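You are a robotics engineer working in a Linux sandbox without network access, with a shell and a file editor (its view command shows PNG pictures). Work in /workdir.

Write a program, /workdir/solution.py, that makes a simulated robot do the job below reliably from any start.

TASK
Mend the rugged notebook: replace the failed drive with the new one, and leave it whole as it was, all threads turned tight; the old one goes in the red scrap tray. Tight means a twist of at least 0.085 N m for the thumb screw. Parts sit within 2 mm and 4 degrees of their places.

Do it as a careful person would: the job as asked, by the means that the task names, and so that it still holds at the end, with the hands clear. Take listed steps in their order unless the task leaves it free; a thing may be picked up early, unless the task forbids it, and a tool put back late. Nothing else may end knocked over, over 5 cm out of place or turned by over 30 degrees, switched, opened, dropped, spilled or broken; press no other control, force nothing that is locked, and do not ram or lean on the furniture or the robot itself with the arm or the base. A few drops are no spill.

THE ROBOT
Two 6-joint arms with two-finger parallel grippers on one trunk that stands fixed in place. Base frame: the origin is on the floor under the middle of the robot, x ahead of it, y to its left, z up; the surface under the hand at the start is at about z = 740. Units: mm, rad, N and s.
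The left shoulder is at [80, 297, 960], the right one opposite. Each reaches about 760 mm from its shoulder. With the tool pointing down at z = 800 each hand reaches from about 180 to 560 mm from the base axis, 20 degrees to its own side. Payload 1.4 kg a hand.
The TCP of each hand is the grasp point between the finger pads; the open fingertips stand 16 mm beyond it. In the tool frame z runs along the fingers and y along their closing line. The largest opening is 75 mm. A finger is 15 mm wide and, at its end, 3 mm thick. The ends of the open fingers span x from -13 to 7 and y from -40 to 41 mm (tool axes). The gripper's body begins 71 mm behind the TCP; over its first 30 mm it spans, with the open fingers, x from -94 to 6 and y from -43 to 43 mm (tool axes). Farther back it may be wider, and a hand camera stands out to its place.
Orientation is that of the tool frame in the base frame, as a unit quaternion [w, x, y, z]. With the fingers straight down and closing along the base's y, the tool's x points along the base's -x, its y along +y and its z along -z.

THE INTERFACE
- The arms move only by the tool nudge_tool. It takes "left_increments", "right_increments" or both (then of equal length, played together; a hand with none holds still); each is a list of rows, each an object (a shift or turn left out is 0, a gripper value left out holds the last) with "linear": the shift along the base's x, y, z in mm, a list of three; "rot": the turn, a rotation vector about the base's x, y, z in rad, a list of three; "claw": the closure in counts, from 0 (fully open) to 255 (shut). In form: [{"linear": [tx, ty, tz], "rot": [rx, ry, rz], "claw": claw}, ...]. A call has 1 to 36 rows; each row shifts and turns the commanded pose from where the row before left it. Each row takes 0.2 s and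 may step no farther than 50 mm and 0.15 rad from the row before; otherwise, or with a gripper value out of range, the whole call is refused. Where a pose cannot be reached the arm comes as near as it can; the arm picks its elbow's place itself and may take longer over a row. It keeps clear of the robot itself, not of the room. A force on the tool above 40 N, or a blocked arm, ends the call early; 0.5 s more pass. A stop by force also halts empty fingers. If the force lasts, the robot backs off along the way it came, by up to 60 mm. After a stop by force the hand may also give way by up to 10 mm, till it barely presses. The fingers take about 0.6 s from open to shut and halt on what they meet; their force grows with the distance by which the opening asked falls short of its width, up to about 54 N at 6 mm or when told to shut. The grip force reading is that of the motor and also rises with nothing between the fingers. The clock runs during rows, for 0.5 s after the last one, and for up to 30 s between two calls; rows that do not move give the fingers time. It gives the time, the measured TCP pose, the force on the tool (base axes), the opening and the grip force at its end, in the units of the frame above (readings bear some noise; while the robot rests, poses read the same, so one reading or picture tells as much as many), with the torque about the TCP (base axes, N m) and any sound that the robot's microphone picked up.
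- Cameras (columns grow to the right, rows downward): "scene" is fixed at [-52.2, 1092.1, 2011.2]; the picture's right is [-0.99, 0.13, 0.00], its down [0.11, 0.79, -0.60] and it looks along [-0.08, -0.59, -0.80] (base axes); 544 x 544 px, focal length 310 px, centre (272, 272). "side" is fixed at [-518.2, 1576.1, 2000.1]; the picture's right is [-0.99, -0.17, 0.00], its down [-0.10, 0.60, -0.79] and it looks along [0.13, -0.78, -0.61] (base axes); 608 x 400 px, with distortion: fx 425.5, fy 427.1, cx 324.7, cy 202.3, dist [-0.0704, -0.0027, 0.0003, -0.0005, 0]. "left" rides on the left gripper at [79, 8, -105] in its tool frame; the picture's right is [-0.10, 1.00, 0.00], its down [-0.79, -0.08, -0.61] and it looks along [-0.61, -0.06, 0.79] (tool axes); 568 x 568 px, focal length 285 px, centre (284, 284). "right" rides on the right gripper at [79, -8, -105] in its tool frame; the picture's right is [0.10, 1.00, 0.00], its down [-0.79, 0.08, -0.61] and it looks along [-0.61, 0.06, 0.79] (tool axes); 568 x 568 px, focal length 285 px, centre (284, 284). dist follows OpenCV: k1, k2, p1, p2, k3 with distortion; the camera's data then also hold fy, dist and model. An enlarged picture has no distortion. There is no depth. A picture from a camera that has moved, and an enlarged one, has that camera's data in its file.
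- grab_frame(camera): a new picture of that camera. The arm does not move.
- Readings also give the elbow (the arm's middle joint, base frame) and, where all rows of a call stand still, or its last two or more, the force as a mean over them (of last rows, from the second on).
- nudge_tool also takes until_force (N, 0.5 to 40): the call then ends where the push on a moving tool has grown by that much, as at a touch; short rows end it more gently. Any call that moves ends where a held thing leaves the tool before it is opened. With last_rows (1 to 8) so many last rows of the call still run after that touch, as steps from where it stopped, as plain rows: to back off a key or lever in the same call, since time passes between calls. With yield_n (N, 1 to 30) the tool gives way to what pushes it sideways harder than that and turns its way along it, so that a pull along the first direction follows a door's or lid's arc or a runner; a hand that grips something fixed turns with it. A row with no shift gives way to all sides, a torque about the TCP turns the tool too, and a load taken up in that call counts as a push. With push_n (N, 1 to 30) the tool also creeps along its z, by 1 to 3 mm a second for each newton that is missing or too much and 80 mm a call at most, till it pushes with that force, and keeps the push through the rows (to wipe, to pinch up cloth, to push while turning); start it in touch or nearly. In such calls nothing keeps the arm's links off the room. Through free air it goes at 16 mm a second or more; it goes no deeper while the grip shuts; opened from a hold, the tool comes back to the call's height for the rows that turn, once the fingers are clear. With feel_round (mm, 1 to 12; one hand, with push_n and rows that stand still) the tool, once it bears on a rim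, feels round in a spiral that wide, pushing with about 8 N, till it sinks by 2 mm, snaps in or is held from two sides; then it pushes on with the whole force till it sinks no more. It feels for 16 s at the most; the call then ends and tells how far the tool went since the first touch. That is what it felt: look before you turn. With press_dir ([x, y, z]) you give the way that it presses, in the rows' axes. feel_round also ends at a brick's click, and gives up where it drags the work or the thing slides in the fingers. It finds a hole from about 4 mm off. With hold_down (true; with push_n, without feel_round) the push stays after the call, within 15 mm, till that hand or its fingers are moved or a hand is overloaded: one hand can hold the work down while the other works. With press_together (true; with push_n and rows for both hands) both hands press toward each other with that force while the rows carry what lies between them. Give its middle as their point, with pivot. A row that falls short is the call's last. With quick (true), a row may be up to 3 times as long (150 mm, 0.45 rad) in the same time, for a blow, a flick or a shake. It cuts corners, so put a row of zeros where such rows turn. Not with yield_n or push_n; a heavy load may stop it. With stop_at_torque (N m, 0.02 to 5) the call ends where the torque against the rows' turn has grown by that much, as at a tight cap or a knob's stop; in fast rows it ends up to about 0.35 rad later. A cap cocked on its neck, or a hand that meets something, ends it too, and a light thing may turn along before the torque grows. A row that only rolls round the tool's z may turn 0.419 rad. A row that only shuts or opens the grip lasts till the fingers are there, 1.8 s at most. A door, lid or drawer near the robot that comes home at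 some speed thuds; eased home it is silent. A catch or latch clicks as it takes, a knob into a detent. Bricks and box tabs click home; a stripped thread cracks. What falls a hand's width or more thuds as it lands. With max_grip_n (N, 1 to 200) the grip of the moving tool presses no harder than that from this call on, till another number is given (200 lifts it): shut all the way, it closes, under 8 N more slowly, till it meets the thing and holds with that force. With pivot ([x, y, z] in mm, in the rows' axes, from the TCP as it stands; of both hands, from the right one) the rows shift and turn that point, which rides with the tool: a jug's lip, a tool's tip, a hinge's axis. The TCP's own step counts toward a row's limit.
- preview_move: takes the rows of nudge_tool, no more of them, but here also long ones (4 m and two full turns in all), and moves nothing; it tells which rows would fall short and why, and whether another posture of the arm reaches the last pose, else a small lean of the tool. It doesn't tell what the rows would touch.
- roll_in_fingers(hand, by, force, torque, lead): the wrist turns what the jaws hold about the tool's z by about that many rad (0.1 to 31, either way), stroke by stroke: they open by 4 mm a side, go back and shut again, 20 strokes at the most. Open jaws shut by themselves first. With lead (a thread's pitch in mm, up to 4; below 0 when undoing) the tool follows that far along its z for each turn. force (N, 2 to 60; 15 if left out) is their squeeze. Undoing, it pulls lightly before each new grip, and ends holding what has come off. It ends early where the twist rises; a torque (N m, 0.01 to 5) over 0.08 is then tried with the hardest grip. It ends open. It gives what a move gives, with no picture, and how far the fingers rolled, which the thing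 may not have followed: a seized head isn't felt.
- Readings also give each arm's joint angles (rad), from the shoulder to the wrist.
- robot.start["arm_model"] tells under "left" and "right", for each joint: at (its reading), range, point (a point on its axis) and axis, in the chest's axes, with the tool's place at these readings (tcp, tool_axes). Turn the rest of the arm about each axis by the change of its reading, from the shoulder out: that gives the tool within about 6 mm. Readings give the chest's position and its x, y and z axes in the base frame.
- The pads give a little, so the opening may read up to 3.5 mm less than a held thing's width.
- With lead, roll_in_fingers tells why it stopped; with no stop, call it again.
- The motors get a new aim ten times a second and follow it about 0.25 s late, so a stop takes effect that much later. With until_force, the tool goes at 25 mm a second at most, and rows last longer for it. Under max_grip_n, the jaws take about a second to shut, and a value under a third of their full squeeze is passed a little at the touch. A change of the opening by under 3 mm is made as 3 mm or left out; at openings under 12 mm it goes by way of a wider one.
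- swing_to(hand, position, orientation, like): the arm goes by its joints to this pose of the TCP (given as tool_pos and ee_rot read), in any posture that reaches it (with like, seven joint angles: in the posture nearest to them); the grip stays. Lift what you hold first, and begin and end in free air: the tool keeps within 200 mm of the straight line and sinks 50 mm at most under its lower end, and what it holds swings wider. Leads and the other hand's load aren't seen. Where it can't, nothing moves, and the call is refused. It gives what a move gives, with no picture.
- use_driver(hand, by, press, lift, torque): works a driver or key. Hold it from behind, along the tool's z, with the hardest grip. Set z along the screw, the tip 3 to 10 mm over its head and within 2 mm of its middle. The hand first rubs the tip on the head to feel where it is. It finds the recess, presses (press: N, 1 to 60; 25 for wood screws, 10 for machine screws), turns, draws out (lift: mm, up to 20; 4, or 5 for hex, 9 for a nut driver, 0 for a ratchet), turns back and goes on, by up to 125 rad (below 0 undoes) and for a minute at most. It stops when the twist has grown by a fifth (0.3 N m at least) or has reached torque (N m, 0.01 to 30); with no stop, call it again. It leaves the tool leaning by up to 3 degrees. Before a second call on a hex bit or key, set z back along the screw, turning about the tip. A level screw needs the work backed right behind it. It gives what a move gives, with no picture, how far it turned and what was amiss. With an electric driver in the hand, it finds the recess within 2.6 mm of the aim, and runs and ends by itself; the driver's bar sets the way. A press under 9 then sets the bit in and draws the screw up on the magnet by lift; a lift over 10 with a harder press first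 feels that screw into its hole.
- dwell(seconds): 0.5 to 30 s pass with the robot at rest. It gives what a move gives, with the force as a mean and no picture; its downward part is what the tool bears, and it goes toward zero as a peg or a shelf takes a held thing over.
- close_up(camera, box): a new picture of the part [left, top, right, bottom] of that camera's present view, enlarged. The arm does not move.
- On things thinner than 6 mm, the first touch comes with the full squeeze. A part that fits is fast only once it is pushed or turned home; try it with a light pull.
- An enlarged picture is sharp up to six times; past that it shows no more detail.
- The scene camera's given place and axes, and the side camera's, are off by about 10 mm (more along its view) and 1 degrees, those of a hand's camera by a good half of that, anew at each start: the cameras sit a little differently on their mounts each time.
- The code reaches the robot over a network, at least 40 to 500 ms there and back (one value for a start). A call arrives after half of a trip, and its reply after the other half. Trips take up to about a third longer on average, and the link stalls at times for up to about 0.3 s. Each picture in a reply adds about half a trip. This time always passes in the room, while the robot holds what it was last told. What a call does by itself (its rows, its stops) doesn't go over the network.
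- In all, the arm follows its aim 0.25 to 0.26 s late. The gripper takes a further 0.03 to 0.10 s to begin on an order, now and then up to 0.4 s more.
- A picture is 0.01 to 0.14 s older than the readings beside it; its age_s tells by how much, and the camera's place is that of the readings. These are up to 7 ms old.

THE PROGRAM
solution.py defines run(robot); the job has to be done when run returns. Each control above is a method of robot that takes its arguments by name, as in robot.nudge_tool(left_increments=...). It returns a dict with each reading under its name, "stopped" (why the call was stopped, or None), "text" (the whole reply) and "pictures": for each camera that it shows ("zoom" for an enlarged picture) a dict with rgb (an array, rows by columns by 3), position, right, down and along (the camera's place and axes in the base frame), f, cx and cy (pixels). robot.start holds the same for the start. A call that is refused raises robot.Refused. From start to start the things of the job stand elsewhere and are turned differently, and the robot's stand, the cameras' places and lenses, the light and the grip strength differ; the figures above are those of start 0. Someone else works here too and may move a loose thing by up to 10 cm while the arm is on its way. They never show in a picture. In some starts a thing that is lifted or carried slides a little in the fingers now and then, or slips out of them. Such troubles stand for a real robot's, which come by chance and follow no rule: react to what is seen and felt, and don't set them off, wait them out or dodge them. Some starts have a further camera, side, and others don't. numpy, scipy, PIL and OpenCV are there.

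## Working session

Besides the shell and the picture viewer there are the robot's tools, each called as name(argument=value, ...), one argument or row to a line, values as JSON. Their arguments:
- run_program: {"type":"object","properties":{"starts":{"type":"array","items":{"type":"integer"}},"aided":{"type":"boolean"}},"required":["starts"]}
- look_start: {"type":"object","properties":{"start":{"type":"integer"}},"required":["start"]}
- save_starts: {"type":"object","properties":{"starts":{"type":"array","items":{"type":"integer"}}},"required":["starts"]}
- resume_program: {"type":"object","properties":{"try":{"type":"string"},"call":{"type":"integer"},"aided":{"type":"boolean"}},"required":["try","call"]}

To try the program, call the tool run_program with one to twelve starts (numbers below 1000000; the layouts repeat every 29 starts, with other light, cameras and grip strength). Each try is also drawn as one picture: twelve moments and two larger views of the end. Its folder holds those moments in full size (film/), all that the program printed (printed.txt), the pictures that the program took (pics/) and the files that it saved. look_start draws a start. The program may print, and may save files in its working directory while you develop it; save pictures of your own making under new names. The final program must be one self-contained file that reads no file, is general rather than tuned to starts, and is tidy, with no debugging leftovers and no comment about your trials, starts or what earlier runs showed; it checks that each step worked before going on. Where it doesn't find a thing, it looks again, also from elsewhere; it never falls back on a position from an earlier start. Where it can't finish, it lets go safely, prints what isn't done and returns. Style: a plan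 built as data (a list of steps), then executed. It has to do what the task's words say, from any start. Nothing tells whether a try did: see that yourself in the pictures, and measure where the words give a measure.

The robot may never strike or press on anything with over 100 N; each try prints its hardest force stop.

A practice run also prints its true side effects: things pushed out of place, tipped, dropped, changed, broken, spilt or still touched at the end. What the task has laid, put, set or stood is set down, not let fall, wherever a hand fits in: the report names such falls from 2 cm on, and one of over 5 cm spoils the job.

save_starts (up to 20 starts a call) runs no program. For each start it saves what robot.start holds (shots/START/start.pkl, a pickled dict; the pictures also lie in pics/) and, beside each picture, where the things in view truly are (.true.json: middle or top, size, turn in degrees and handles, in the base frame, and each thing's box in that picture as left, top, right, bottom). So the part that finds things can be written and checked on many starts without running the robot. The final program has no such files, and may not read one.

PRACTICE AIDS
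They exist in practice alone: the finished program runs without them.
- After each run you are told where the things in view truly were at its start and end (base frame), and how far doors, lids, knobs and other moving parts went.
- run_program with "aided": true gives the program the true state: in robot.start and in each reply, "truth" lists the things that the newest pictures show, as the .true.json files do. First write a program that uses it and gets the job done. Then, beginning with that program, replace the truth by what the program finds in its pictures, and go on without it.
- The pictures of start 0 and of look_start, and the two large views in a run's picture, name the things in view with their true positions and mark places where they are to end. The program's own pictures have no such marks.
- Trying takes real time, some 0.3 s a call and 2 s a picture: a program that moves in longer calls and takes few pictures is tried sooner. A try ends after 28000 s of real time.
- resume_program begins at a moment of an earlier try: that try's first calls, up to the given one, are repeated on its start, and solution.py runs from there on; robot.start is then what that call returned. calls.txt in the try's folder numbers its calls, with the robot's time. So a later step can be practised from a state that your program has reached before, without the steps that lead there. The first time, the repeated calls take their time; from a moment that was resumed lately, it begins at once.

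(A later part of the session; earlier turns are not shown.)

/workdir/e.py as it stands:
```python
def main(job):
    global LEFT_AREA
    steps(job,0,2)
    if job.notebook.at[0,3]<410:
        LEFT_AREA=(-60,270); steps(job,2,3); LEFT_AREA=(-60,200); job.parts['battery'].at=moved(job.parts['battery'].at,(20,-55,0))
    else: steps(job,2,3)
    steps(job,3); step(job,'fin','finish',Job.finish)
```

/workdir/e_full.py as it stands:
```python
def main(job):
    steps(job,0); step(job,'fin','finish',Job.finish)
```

```bash
cd /workdir && awk '/route caddy/{f=1} f' runs/058_start72/notes.txt | cut -c1-230 | head -40; sed -n '/^def match/,$p' src/vision.py
```

```text
[350] route caddy left 5 0.25 0.50 cover [  0.  -75.    3.6] -1.57
[352] look notebook:0.87 caddy:0.92 old drive:0.94 block:0.68 inner screw:1.00
[354] look notebook:0.66 caddy:0.90 old drive:0.90 block:0.86
[355]   align 0.14 [ 0.06 -0.09  0.32 -0.18 -0.01 -0.04]
[356] look notebook:0.72 caddy:0.90 old drive:0.90 block:1.00
[356]   align 0.21 [ 0.05 -0.19  0.31 -0.17 -0.01 -0.03]
[357]   at grip [ 0.1  -0.29 -0.78  0.04  0.06  0.01] [ 0.09 -0.04  4.26]
[359]   shut 3.70 [ 0.28 -0.35 -0.34  0.03  0.02  0.02]
[360] look notebook:0.69 caddy:0.96 old drive:0.92 block:1.00
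[361]   lifted [ 0.04 -0.06 15.5   0.12  0.19 -0.01] [ 1.4  -0.76 -2.56]
[363] STOP stopped in row 12 (left hand): the held thing left the tool; the commanded pose is now the measured one
stopped in row 12 (left hand): the held thing left the tool; the commanded pose is now the measured one
[363] == mark trouble363
[370] guess caddy 1 [455.2  111.66 763.76] 0.01 notebook:0.81 cover:1.00 battery:1.00 caddy:0.49 old drive:0.49 block:0.67 right screw:0.95 inner screw:1.00 [-1.49  1.48 -2.29 -1.24  1.14 -0.59]
[370] guess caddy 0.31 [588.26 293.99 750.  ] 0.21 notebook:0.83 cover:1.00 battery:1.00 caddy:0.12 old drive:0.41 block:0.67 right screw:0.95 inner screw:1.00 [ 4.8  -0.16  8.2  -2.21 -2.    0.23]
[370] guess caddy 0.29 [456.55 204.32 750.  ] 0.00 notebook:0.92 cover:1.00 battery:1.00 caddy:0.95 old drive:0.90 block:0.67 right screw:0.95 inner screw:1.00 [-5.   -1.55 16.27  5.14 -3.08  1.07]
[370] guess caddy 0.29 [333.26 271.58 750.  ] -0.73 notebook:0.83 cover:1.00 battery:1.00 caddy:0.13 old drive:0.41 block:0.67 right screw:0.95 inner screw:1.00 [ 1.19 -0.47  0.84 -0.3  -0.41  0.43]
[370] guess caddy 0.29 [434.14 324.82 750.  ] 1.68 notebook:0.83 cover:1.00 battery:1.00 caddy:0.39 old drive:0.41 block:0.67 right screw:0.95 inner screw:1.00 [-2.44 -2.84 -5.62 -2.25  4.93 -2.27]
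[370] guess caddy 0.31 [568.64 285.59 778.  ] 0.21 notebook:0.83 cover:1.00 battery:1.00 caddy:0.25 old drive:0.41 block:0.67 right screw:0.95 inner screw:1.00 [ 3.83  2.09  9.34  2.1   0.43 -1.02]
[370] guess caddy 0.30 [577.05 106.25 778.  ] -0.10 notebook:0.83 cover:1.00 battery:1.00 caddy:0.04 old drive:0.41 block:0.67 right screw:0.95 inner screw:1.00 [ 2.8  -4.16  4.61  4.09 -4.84 -1.81]
[370] guess caddy 0.28 [577.05 114.65 778.  ] 3.04 notebook:0.82 cover:1.00 battery:1.00 caddy:0.15 old drive:0.41 block:0.67 right screw:0.95 inner screw:1.00 [ 1.88 -2.68  1.62 -6.05 -5.6   1.34]
[370] guess caddy 0.27 [478.97 249.16 778.  ] -1.47 notebook:0.83 cover:1.00 battery:1.00 caddy:0.02 old drive:0.41 block:0.67 right screw:0.95 inner screw:1.00 [-6.59 13.12 -2.84 -1.99 -3.39  2.24]
[372] guess caddy 1 [455.2  111.66 763.76] 0.01 notebook:0.77 cover:1.00 battery:1.00 caddy:0.60 old drive:0.46 block:0.70 left screw:1.00 right screw:0.95 inner screw:1.00 [-2.03  1.01 -5.43 -1.28  5.4  -0.6 ]
[372] guess caddy 0.32 [436.94 322.02 750.  ] -1.57 notebook:0.83 cover:1.00 battery:1.00 caddy:0.41 old drive:0.47 block:0.71 left screw:1.00 right screw:1.00 inner screw:1.00 [-1.53 -0.43  1.34  1.28 -0.06 -0.11]
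[372] guess caddy 0.30 [439.74 322.02 750.  ] 1.57 notebook:0.81 cover:1.00 battery:1.00 caddy:0.15 old drive:0.47 block:0.71 left screw:1.00 right screw:1.00 inner screw:1.00 [-0.04  1.28 -3.79 -0.12 -0.1   0.32]
[372] guess caddy 0.30 [599.47 293.99 750.  ] 0.00 notebook:0.78 cover:1.00 battery:1.00 caddy:0.32 old drive:0.47 block:0.70 left screw:1.00 right screw:1.00 inner screw:1.00 [-2.43  1.34  0.49 -0.37 -3.29  0.07]
[372] guess caddy 0.30 [369.69  86.63 750.  ] -3.14 notebook:0.78 cover:1.00 battery:1.00 caddy:0.04 old drive:0.47 block:0.70 left screw:1.00 right screw:1.00 inner screw:1.00 [15.62  0.82 13.54  2.44  1.53 -2.18]
[372] guess caddy 0.30 [577.05 291.19 778.  ] 0.00 notebook:0.78 cover:1.00 battery:1.00 caddy:0.34 old drive:0.47 block:0.70 left screw:1.00 right screw:1.00 inner screw:1.00 [-0.6   1.69  0.74  0.46 -3.15  0.77]
[372] guess caddy 0.29 [599.47 299.6  778.  ] -1.78 notebook:0.79 cover:1.00 battery:1.00 caddy:0.30 old drive:0.47 block:0.70 left screw:1.00 right screw:1.00 inner screw:1.00 [ 4.14 -1.15 12.73  5.34 -1.98  3.55]
[372] guess caddy 0.28 [577.05 299.6  778.  ] -3.14 notebook:0.78 cover:1.00 battery:1.00 caddy:0.31 old drive:0.47 block:0.70 left screw:1.00 right screw:1.00 inner screw:1.00 [ 0.65  1.18  2.37 -2.34 -7.26 -1.44]
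[372] guess caddy 0.28 [406.11 251.96 778.  ] 1.47 notebook:0.80 cover:1.00 battery:1.00 caddy:0.21 old drive:0.47 block:0.70 left screw:1.00 right screw:1.00 inner screw:1.00 [-1.48 -0.1   2.61 -0.87 -2.36  4.49]
[374] guess caddy 1 [455.2  111.66 763.76] 0.01 notebook:0.70 cover:1.00 battery:0.97 caddy:0.46 old drive:0.96 [-0.54 -0.17 -6.47 -0.38  1.64  0.09]
[374] guess caddy 0.32 [406.11 288.39 750.  ] 1.57 notebook:0.75 cover:1.00 battery:0.97 caddy:0.50 old drive:0.48 [-5.42  0.36  2.05 -0.75 -2.13  0.73]
[374] guess caddy 0.32 [403.31 291.19 750.  ] -1.57 notebook:0.77 cover:1.00 battery:0.97 caddy:0.41 old drive:0.48 [-2.93 -2.19  0.8   0.36 -1.51  0.71]
[374] guess caddy 0.31 [347.27 291.19 750.  ] 1.47 notebook:0.75 cover:1.00 battery:0.97 caddy:0.16 old drive:0.48 [ 1.35 -2.73  2.9   0.   -1.13  5.3 ]
[374] guess caddy 0.31 [596.67 291.19 750.  ] 0.00 notebook:0.72 cover:1.00 battery:0.97 caddy:0.25 old drive:0.48 [ 2.03 -2.27  4.28 -2.16 -9.34 -0.96]
[374] guess caddy 0.32 [406.11 288.39 778.  ] 1.57 notebook:0.75 cover:1.00 battery:0.97 caddy:0.17 old drive:0.48 [-0.46 -0.58  1.44 -0.06 -0.65  0.67]
[374] guess caddy 0.31 [577.05 291.19 778.  ] 0.00 notebook:0.72 cover:1.00 battery:0.97 caddy:0.25 old drive:0.48 [  0.88  -1.06   5.99  -1.48 -10.87  -0.72]
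[374] guess caddy 0.31 [596.67 341.63 778.  ] -1.26 notebook:0.72 cover:1.00 battery:0.97 caddy:0.46 old drive:0.48 [ 2.97  2.06 11.93 -0.9  13.13  1.37]
[374] guess caddy 0.30 [392.1  288.39 778.  ] -1.57 notebook:0.73 cover:1.00 battery:0.97 caddy:0.25 old drive:0.48 [-8.47 -1.    2.71 -0.31 -3.02  0.49]
def match(view, camera, boxes, plane, within):
    """Likely poses (score, pose) of a thing that stands on a plane, near its origin, seen from this camera pose."""
    cell = np.clip(np.ptp(boxes[:, :4]) / 45, 0.7, 5)
    radius = int(np.abs(boxes[:, :4]).max() * 1.3 / cell) + 3
    span = 2 * int(within / cell) + 1
    cells = cell * (np.arange(span + 2 * radius) - span // 2 - radius)
    points = apply(inv(camera) @ plane, grid(cells, np.median(boxes[:, 5])))
    pixels = view.pixels(points)
    seen = view.shows(pixels, 1) & (points[..., 2] > 20)
    picture = hues(cv2.remap(view.rgb, pixels.astype(np.float32), None, cv2.INTER_LINEAR))
    inside = np.zeros((2 * radius + 1,) * 2, np.float32)
    sketch = np.full((*inside.shape, 3), MAT, np.float32)
    for box in boxes[np.argsort(boxes[:, 5], kind="stable")]:
        x0, x1, y0, y1 = np.round(box[:4] / cell + radius + 0.5).astype(int)
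        sketch[y0:y1, x0:x1], inside[y0:y1, x0:x1] = box[6:9], 1
    sketch, inside = hues(cv2.GaussianBlur(sketch, (0, 0), 0.8)), cv2.dilate(inside, np.ones((5, 5)))
    layers = [seen.astype(np.float32), *(picture[..., k] * seen for k in range(3)), (picture ** 2).sum(2) * seen]
    size = (fft.next_fast_len(len(cells)),) * 2
    spectra, found = [fft.rfft2(layer, size) for layer in layers], []
    for yaw in np.radians(np.arange(-180, 180, 6)):
        turn = cv2.getRotationMatrix2D((radius, radius), -np.degrees(yaw), 1)
        mask, shape = (cv2.warpAffine(image, turn, inside.shape, borderMode=cv2.BORDER_REPLICATE)
                       for image in (inside, sketch))
        kernels = [np.conj(fft.rfft2(kernel, size)) for kernel in
                   (mask, *(shape[..., k] * mask for k in range(3)), (shape ** 2).sum(2) * mask)]

        def total(*pairs):
            return fft.irfft2(sum(spectra[a] * kernels[b] for a, b in pairs), size)[:span, :span]

        count = np.maximum(total((0, 0)), 1)
        ours, theirs = (np.array([total(pair[::way]) for pair in ((1, 0), (2, 0), (3, 0))]) for way in (1, -1))
        shared = total((1, 1), (2, 2), (3, 3)) - (ours * theirs).sum(0) / count
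        spreads = (total((4, 0)) - (ours ** 2).sum(0) / count) + (total((0, 4)) - (theirs ** 2).sum(0) / count)
        score = 2 * shared / (spreads + 0.02 * mask.sum()) * np.minimum(count / mask.sum() / 0.7, 1)
        row, column = np.unravel_index(score.argmax(), score.shape)
        found.append((score.max(), plane @ placed(cells[column + radius], cells[row + radius], 0, yaw)))
    distinct = []
    for score, guess in sorted(found, key=lambda pair: -pair[0]):
        if all(norm(gap(guess, other) * [1, 1, 1, 1, 1, 60]) > 25 for _, other in distinct):
            distinct.append((score, guess))
    return distinct[:4]


def fingertips(view):
    """The pixels of the two fingertips, which stand dark before a light ground; none if they don't."""
    grey = cv2.GaussianBlur(view.rgb.mean(2), (0, 0), 1.0)
    dark, light = np.percentile(grey[int(0.6 * len(grey)):], 15), np.percentile(grey[len(grey) // 3:len(grey) // 2], 70)
    count, labels, stats, _ = cv2.connectedComponentsWithStats((grey < (dark + light) / 2).astype(np.uint8))
    rooted = [k for k in range(1, count) if stats[k, 1] + stats[k, 3] == len(grey) and stats[k, 4] > 2000]
    fingers = np.isin(labels, rooted)
    tops = np.where(fingers.any(0), fingers.argmax(0), len(grey))
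    tips = []
    for _ in range(2):
        column = tops.argmin()
        row, reach = tops[column], int(view.f / 16)
        if not 8 < row < 0.7 * len(grey):
            return []
        left = max(column - reach // 3, 0)
        patch = grey[row - 4:row + 5, left:column + reach // 3]
        cover = np.clip((np.median(patch[0]) - patch) / (np.median(patch[0]) - patch.min()), 0, 1)
        cover = np.where(cover < 0.15, 0, cover).sum(0)
        tips.append([left + cover @ np.arange(len(cover)) / cover.sum(), row + 4.5 - np.sort(cover)[-3:].mean()])
        tops[max(column - 2 * reach, 0):column + 2 * reach] = len(grey)
    return np.array(sorted(tips))
```

```bash
cd /workdir && cp e_full.py e.py && ls && wc -l src/* && cat src/world.py
```

```text
an.py
an2.py
ba.py
bat.py
blk.py
blk2.py
build.py
c38.py
cov.py
crop.py
d42.py
dev.py
devhead.py
dips.py
e.py
e_full.py
ehead.py
erep.py
es.sh
estat.py
ev.sh
exp_head.py
final.py
fp.py
fr.py
free.py
jq.py
jump.py
jump2.py
jump3.py
jump4.py
kfit.py
kfit2.py
kfit3.py
kin.py
kseq.py
lagrep.py
lagview.py
lay.py
low.py
m1.py
meas
meas.py
model.tpl
mont.py
offl.py
old
orth.py
pics
pl2.pkl
pl2.py
plantest.py
plants.py
plot.py
r77.py
rep.sh
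rl.py
rl2.py
runs
scr.py
setrep.py
setrep2.py
sh2.py
shares.py
shortrep.py
shots
show.py
solution.py
sr2.py
sr3.py
src
srows.py
start0
sub.py
summ.py
t.png
t1.py
tile.py
tl.py
tpl.py
zoom.py
    6 src/doc.txt
   61 src/geom.py
  282 src/hand.py
   13 src/head.py
  604 src/job.py
    7 src/main.txt
   97 src/model.py
  237 src/vision.py
  284 src/world.py
 1591 total
# ---------------------------------------------------------------- what is known of the hands and the things

FLAT = np.array([1, 1, 0, 0, 0, 1])
CELL = 4.0      # mm from point to point of the map of the bench
MET, WELL_MET = 0.45, 0.62      # the share of a thing's edges that a picture has to bear out, and that it should
SEATED = (0.8, 0.8, 0.3, 0.003, 0.003, 0.008)       # the spread of a part's pose in its seat
BASES = ("notebook", "tray", "block", "cover")


class Part:
    def __init__(self, name, boxes, slot):
        self.name, self.boxes, self.rows, self.slot = name, boxes, edge_points(boxes), slot
        self.at = None                          # its pose: in the tool's frame while a hand holds it
        self.hand, self.base = None, None       # what holds it, or what it rests on
        self.origin, self.goal = None, None     # the sites that it is being taken from and to
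        self.body = boxes[boxes[:, 1] < 150] if name == "notebook" else boxes
        spans = [(self.body[:, k].min(), self.body[:, k + 1].max()) for k in (0, 2)]
        self.corners = np.array(list(product(*spans, [0])))

    @property
    def pose(self):
        return self.hand.pose @ self.at if self.hand else self.at

    @property
    def site(self):
        return Site(self.base, inv(self.base.at) @ self.at)

    @property
    def hidden(self):
        """The fingers leave too little of a screw to be seen."""
        return self.hand and self.name in HOLES

    def covers(self, points, margin=0):
        local = apply(inv(self.at), points)
        return ((local > self.corners[0] - margin) & (local < self.corners[-1] + margin))[..., :2].all(-1)

    def nears(self, points):
        """Whether any of these points is too low over it, or too near beside it."""
        local, low, high = apply(inv(self.at), points)[:, None], self.boxes[:, 0:6:2], self.boxes[:, 1:6:2]
        return ((local > low - [18, 18, 99]) & (local < high + [18, 18, 9])).all(-1).any()


class Site(NamedTuple):
    """A pose on a thing."""
    base: Part
    at: np.ndarray

    @property
    def pose(self):
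        return self.base.at @ self.at


class World:
    """The hands' errors and the things' poses, with one joint doubt (covariance) that each picture narrows."""

    def __init__(self, robot):
        self.robot = robot
        self.hands = self.left, self.right = Hand(robot, "left"), Hand(robot, "right")
        self.left.other, self.right.other = self.right, self.left
        count = len(ERROR_SPREAD)
        self.slots = {hand: slice(count * k, count * (k + 1)) for k, hand in enumerate(self.hands)}
        self.parts = {name: Part(name, boxes, slice(2 * count + 6 * k, 2 * count + 6 * k + 6))
                      for k, (name, boxes) in enumerate(SHAPES.items())}
        self.size = 2 * count + 6 * len(SHAPES)
        self.doubt = np.zeros((self.size, self.size))
        self.bench, self.notebook = self.parts["bench"], self.parts["notebook"]
        self.bench.at = placed(0, 0, BENCH)

    def held(self, hand):
        return next((part for part in self.parts.values() if part.hand is hand), None)

    def own(self, part):
        return np.eye(6, self.size, part.slot.start)

    def riding(self, hand, T):
        """How a frame at pose T in the tool's follows the errors."""
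        return carried(T) @ hand.sway() @ np.eye(len(hand.error), self.size, self.slots[hand].start)

    def relative(self, part, hand):
        """A thing's pose in the tool's frame, and how that follows the errors."""
        if part.hand:
            return part.at, self.own(part)
        T = inv(hand.pose) @ part.at
        return T, self.own(part) - self.riding(hand, T)

    def age(self):
        for hand, slot in self.slots.items():
            self.doubt[slot, slot] += np.diag(hand.wander)
            hand.wander = 0 * hand.wander

    def define(self, part, T, follows, spread, holder):
        """Gives a thing a new pose, whose error follows the others' and has a spread of its own."""
        self.age()
        change = np.eye(self.size)
        change[part.slot] = follows
        self.doubt = change @ self.doubt @ change.T
        self.doubt[part.slot, part.slot] += np.diag(np.square(spread))
        part.at, part.hand, part.base = (T, holder, None) if holder in self.hands else (T, None, holder)

    def seat(self, part, site, spread=SEATED):
        """Takes a thing to be at a site."""
        self.define(part, site.pose, carried(site.at) @ self.own(site.base), spread, site.base)

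    def attach(self, part, hand):
        part.origin = part.site
        self.define(part, *self.relative(part, hand), (1.0, 1.0, 1.0, 0.015, 0.015, 0.015), hand)

    def rest(self, part, base, height):
        """A held thing now rests on another."""
        T = inv(base.at) @ part.pose
        T = placed(*T[:2, 3], height, yaw_of(T))
        follows = np.where(FLAT[:, None], self.own(part) + self.riding(part.hand, part.at), carried(T) @ self.own(base))
        self.define(part, base.at @ T, follows, (1.5, 1.5, 0.3, 0.003, 0.003, 0.02), base)

    def suppose(self, part, T, hand, askew):
        """Puts a thing at pose T, as this hand's picture suggests: known beside the hand, not by itself."""
        base = next((other for other in map(self.parts.get, BASES) if other.base and other.covers(T[:3, 3])
                     and other is not part and T[2, 3] > other.at[2, 3] + 2), self.bench)
        follows = self.riding(hand, inv(hand.pose) @ T) * (1 if askew else FLAT[:, None])
        self.define(part, T, follows, (5, 5, 8, 0.12, 0.12, 0.06) if askew else (4, 4, 0.2, 0.002, 0.002, 0.05), base)

    def loosen(self, part, shift):
        """Allows for a thing, with all that rests on it, to have moved by about so many mm."""
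        follows = np.zeros((self.size, 6))
        for other in self.parts.values():
            if other.at is not None and part in (other, other.base):
                follows[other.slot] = carried(inv(part.at) @ other.at)
        spread = shift * np.repeat([1, 1 / np.abs(part.corners).max()], 3) * (1 if part.hand else 0.1 + 0.9 * FLAT)
        self.doubt = self.doubt + follows * spread ** 2 @ follows.T

    def shift(self, step):
        for hand, slot in self.slots.items():
            hand.error = hand.error + step[slot]
        for part in self.parts.values():
            if part.at is not None:
                part.at = stepped(part.at, step[part.slot])

    def snapshot(self):
        self.age()
        return (self.doubt.copy(), [hand.error for hand in self.hands],
                [(part.at, part.hand, part.base) for part in self.parts.values()])

    def restore(self, snapshot):
        self.doubt = snapshot[0].copy()
        for hand, error in zip(self.hands, snapshot[1]):
            hand.error = error
        for part, state in zip(self.parts.values(), snapshot[2]):
            part.at, part.hand, part.base = state

    # -- pictures

    def view(self, hand):
        view = View(self.robot.grab_frame(camera=hand.name)["pictures"][hand.name])
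        for piece in gripper(hand.opening):
            view.hide(apply(inv(hand.mount), piece), 4)
        for piece in gripper(hand.other.opening):
            piece = apply(inv(hand.pose @ hand.mount) @ hand.other.pose, piece)
            if piece[:, 2].min() > 10:
                view.hide(piece, 12)
        return view

    def outline(self, hand, view, without=()):
        """The edges that this hand's picture should show, thing by thing."""
        poses = {part: inv(hand.pose @ hand.mount) @ part.pose for part in self.parts.values() if part.at is not None}
        scene = [(part.boxes, T) for part, T in poses.items()]
        edges = {part: Edges(view, np.r_[part.rows, flanks(part.boxes, T)], T, scene) for part, T in poses.items()
                 if part not in without and part.hand is not hand.other and not part.hidden}
        return {part: these for part, these in edges.items() if len(these.points) >= 12}

    def fit(self, hand, view, without=()):
        """Fits hand and things to the picture; gives for each thing in view the share of its edges that are met."""
        self.age()
        total, unsure, camera = np.zeros(self.size), self.doubt, inv(hand.mount)
        outline = self.outline(hand, view, without)
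        groups = {part: [(outline[other], inv(part.at) @ other.at) for other in outline if part in (other, other.base)]
                  for part in outline}
        for part in sorted(groups, key=lambda part: -sum(len(edges.points) for edges, _ in groups[part])):
            T, follows = self.relative(part, hand)
            slopes = np.vstack([edges.slopes(camera @ T @ on) @ carried(on) for edges, on in groups[part]])
            doubt, knowledge = follows @ unsure @ follows.T, 10 * slopes.T @ slopes / len(slopes)
            if np.trace(knowledge @ doubt) > 40:
                gain = heed(unsure, follows, knowledge) @ knowledge
                step, unsure = gain @ search(view, groups[part], camera @ T, doubt), unsure - gain @ (follows @ unsure)
                self.shift(step)
                total += step
        for reaches in ((5, 4, 3), (2, 2)):
            outline = self.outline(hand, view, without)
            if not outline:
                return {}
            for reach in reaches:
                poses, follows = zip(*(self.relative(part, hand) for part in outline))
                misses, slopes = zip(*(edges.misses(camera @ T, reach) for edges, T in zip(outline.values(), poses)))
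                found, follows = np.isfinite(np.concatenate(misses)), np.vstack(follows)
                miss, slope, step = np.concatenate(misses)[found], block_diag(*slopes)[found], np.zeros(self.size)
                for width in (reach, reach / 2, reach / 4):
                    rest = (miss - slope @ (follows @ step)) / max(width, 0.5)
                    weighted = slope.T / (1 + rest ** 2) ** 2 / PIXEL_DOUBT ** 2
                    gain = heed(self.doubt, follows, weighted @ slope)
                    step = gain @ (weighted @ (miss + slope @ (follows @ total))) - total
                self.shift(step)
                total += step
        doubt = self.doubt - gain @ (weighted @ slope) @ (follows @ self.doubt)
        self.doubt = (doubt + doubt.T) / 2
        return {part: share_met(miss - slope @ own, slope, outline[part].weights)
                for part, miss, slope, own in zip(outline, misses, slopes, (follows @ step).reshape(-1, 6))}

    def look(self, hand, *needed):
        """Narrows the doubt by a new picture; gives those of the needed things that aren't where they should be."""
        view, held, wanted = self.view(hand), self.held(hand), {*needed, *(part.base for part in needed)}
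        if held:
            self.loosen(held, 0.5)
            wanted |= {held, held.goal.base}
        before = self.snapshot()
        met = self.fit(hand, view)
        note("look", met)
        doubtful = [part for part in met if part in wanted and met[part] < WELL_MET]
        if doubtful:
            fitted = self.snapshot()
            self.restore(before)
            hand.wander = (6 * ERROR_DRIFT) ** 2
            for part in doubtful:
                self.loosen(part, 3)
            loosened = self.snapshot()
            again = self.fit(hand, view)
            note("  loosened", again)
            telling = [part for part in met if {part, part.base} & wanted]
            if sum(max(again.get(part, 0), MET) - max(met[part], MET) for part in telling) > 0.08:
                met, before = again, loosened
            else:
                self.restore(fitted)
        astray = [part for part in met if met[part] < MET]
        if astray:
            self.restore(before)
            met = self.fit(hand, view, astray)
            note("  without", met)
        seen = [thing for part in met if met[part] >= MET for thing in (part, part.base)]
        return [part for part in needed if part not in seen and not part.hidden]

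    def spot(self, part, hand, place, within, levels, poses=()):
        """Looks for a thing near a place: level at one of these heights, or else askew; tells whether it is there."""
        view, before, best = self.view(hand), self.snapshot(), (MET + 0.15, None)
        riders = {other: inv(part.at) @ other.at for other in self.parts.values() if other.base is part}
        sketch = np.vstack([part.body, *(shifted(other.boxes, T[:3, 3]) for other, T in riders.items())])
        guesses = [(1, T) for T in poses]
        for level in levels:
            guesses += match(view, hand.pose @ hand.mount, sketch, placed(*place[:2], level), within)
        for score, T in guesses:
            turned_round = part.at is not None and T[:3, 0] @ part.at[:3, 0] < 0
            self.suppose(part, T, hand, len(levels) > 1)
            for other, on in riders.items():
                self.seat(other, Site(part, on))
            met = self.fit(hand, view)
            note("guess", part.name, score, T[:3, 3], yaw_of(T), met, gap(part.at, T) * DEG)
            merit = min(met.get(part, 0), 2 * score) - 0.2 * turned_round
            best = (merit, self.snapshot()) if merit > best[0] else best
            self.restore(before)
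        self.restore(best[1] or before)
        return best[1] is not None

    def bare(self, hand, view):
        """A grid of points on the bench, square with the notebook, and which of them this picture shows as bare mat."""
        points = apply(self.notebook.at, grid(np.arange(-600.0, 600.0, CELL)))
        at = apply(inv(hand.pose @ hand.mount), points)
        colours = np.log(view.colours(view.pixels(at)) + 8)
        bare = view.shows(view.pixels(at)) & (at[..., 2] > 20) & (colours[..., 2] - colours[..., 0] > 0.22)
        for part in self.parts.values():
            if part.base is not None:
                bare &= ~part.covers(points)
        return points, bare.astype(np.uint8)


def heed(doubt, follows, knowledge):
    """How all errors answer to evidence on a few quantities that follow them, given how much it tells of those."""
    shared = doubt @ follows.T
    return shared @ inv(np.eye(len(follows)) + knowledge @ follows @ shared)


def share_met(misses, slopes, weights):
    """The share of a thing's edge points that are met, among those that tell of the direction that fits worst."""
    met = np.abs(misses) < 0.9 + 0.25 * norm(slopes[:, :3], axis=1)
    slopes = slopes[:, :2] * weights[:, None] / (norm(slopes[:, :2], axis=1, keepdims=True) + 0.3)
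    overall = 6 * np.average(met, weights=weights ** 2) * np.eye(2)
    shares = np.linalg.solve(slopes.T @ slopes + 6 * np.eye(2), slopes.T * met @ slopes + overall)
    return np.linalg.eigvals(shares).real.min()
```

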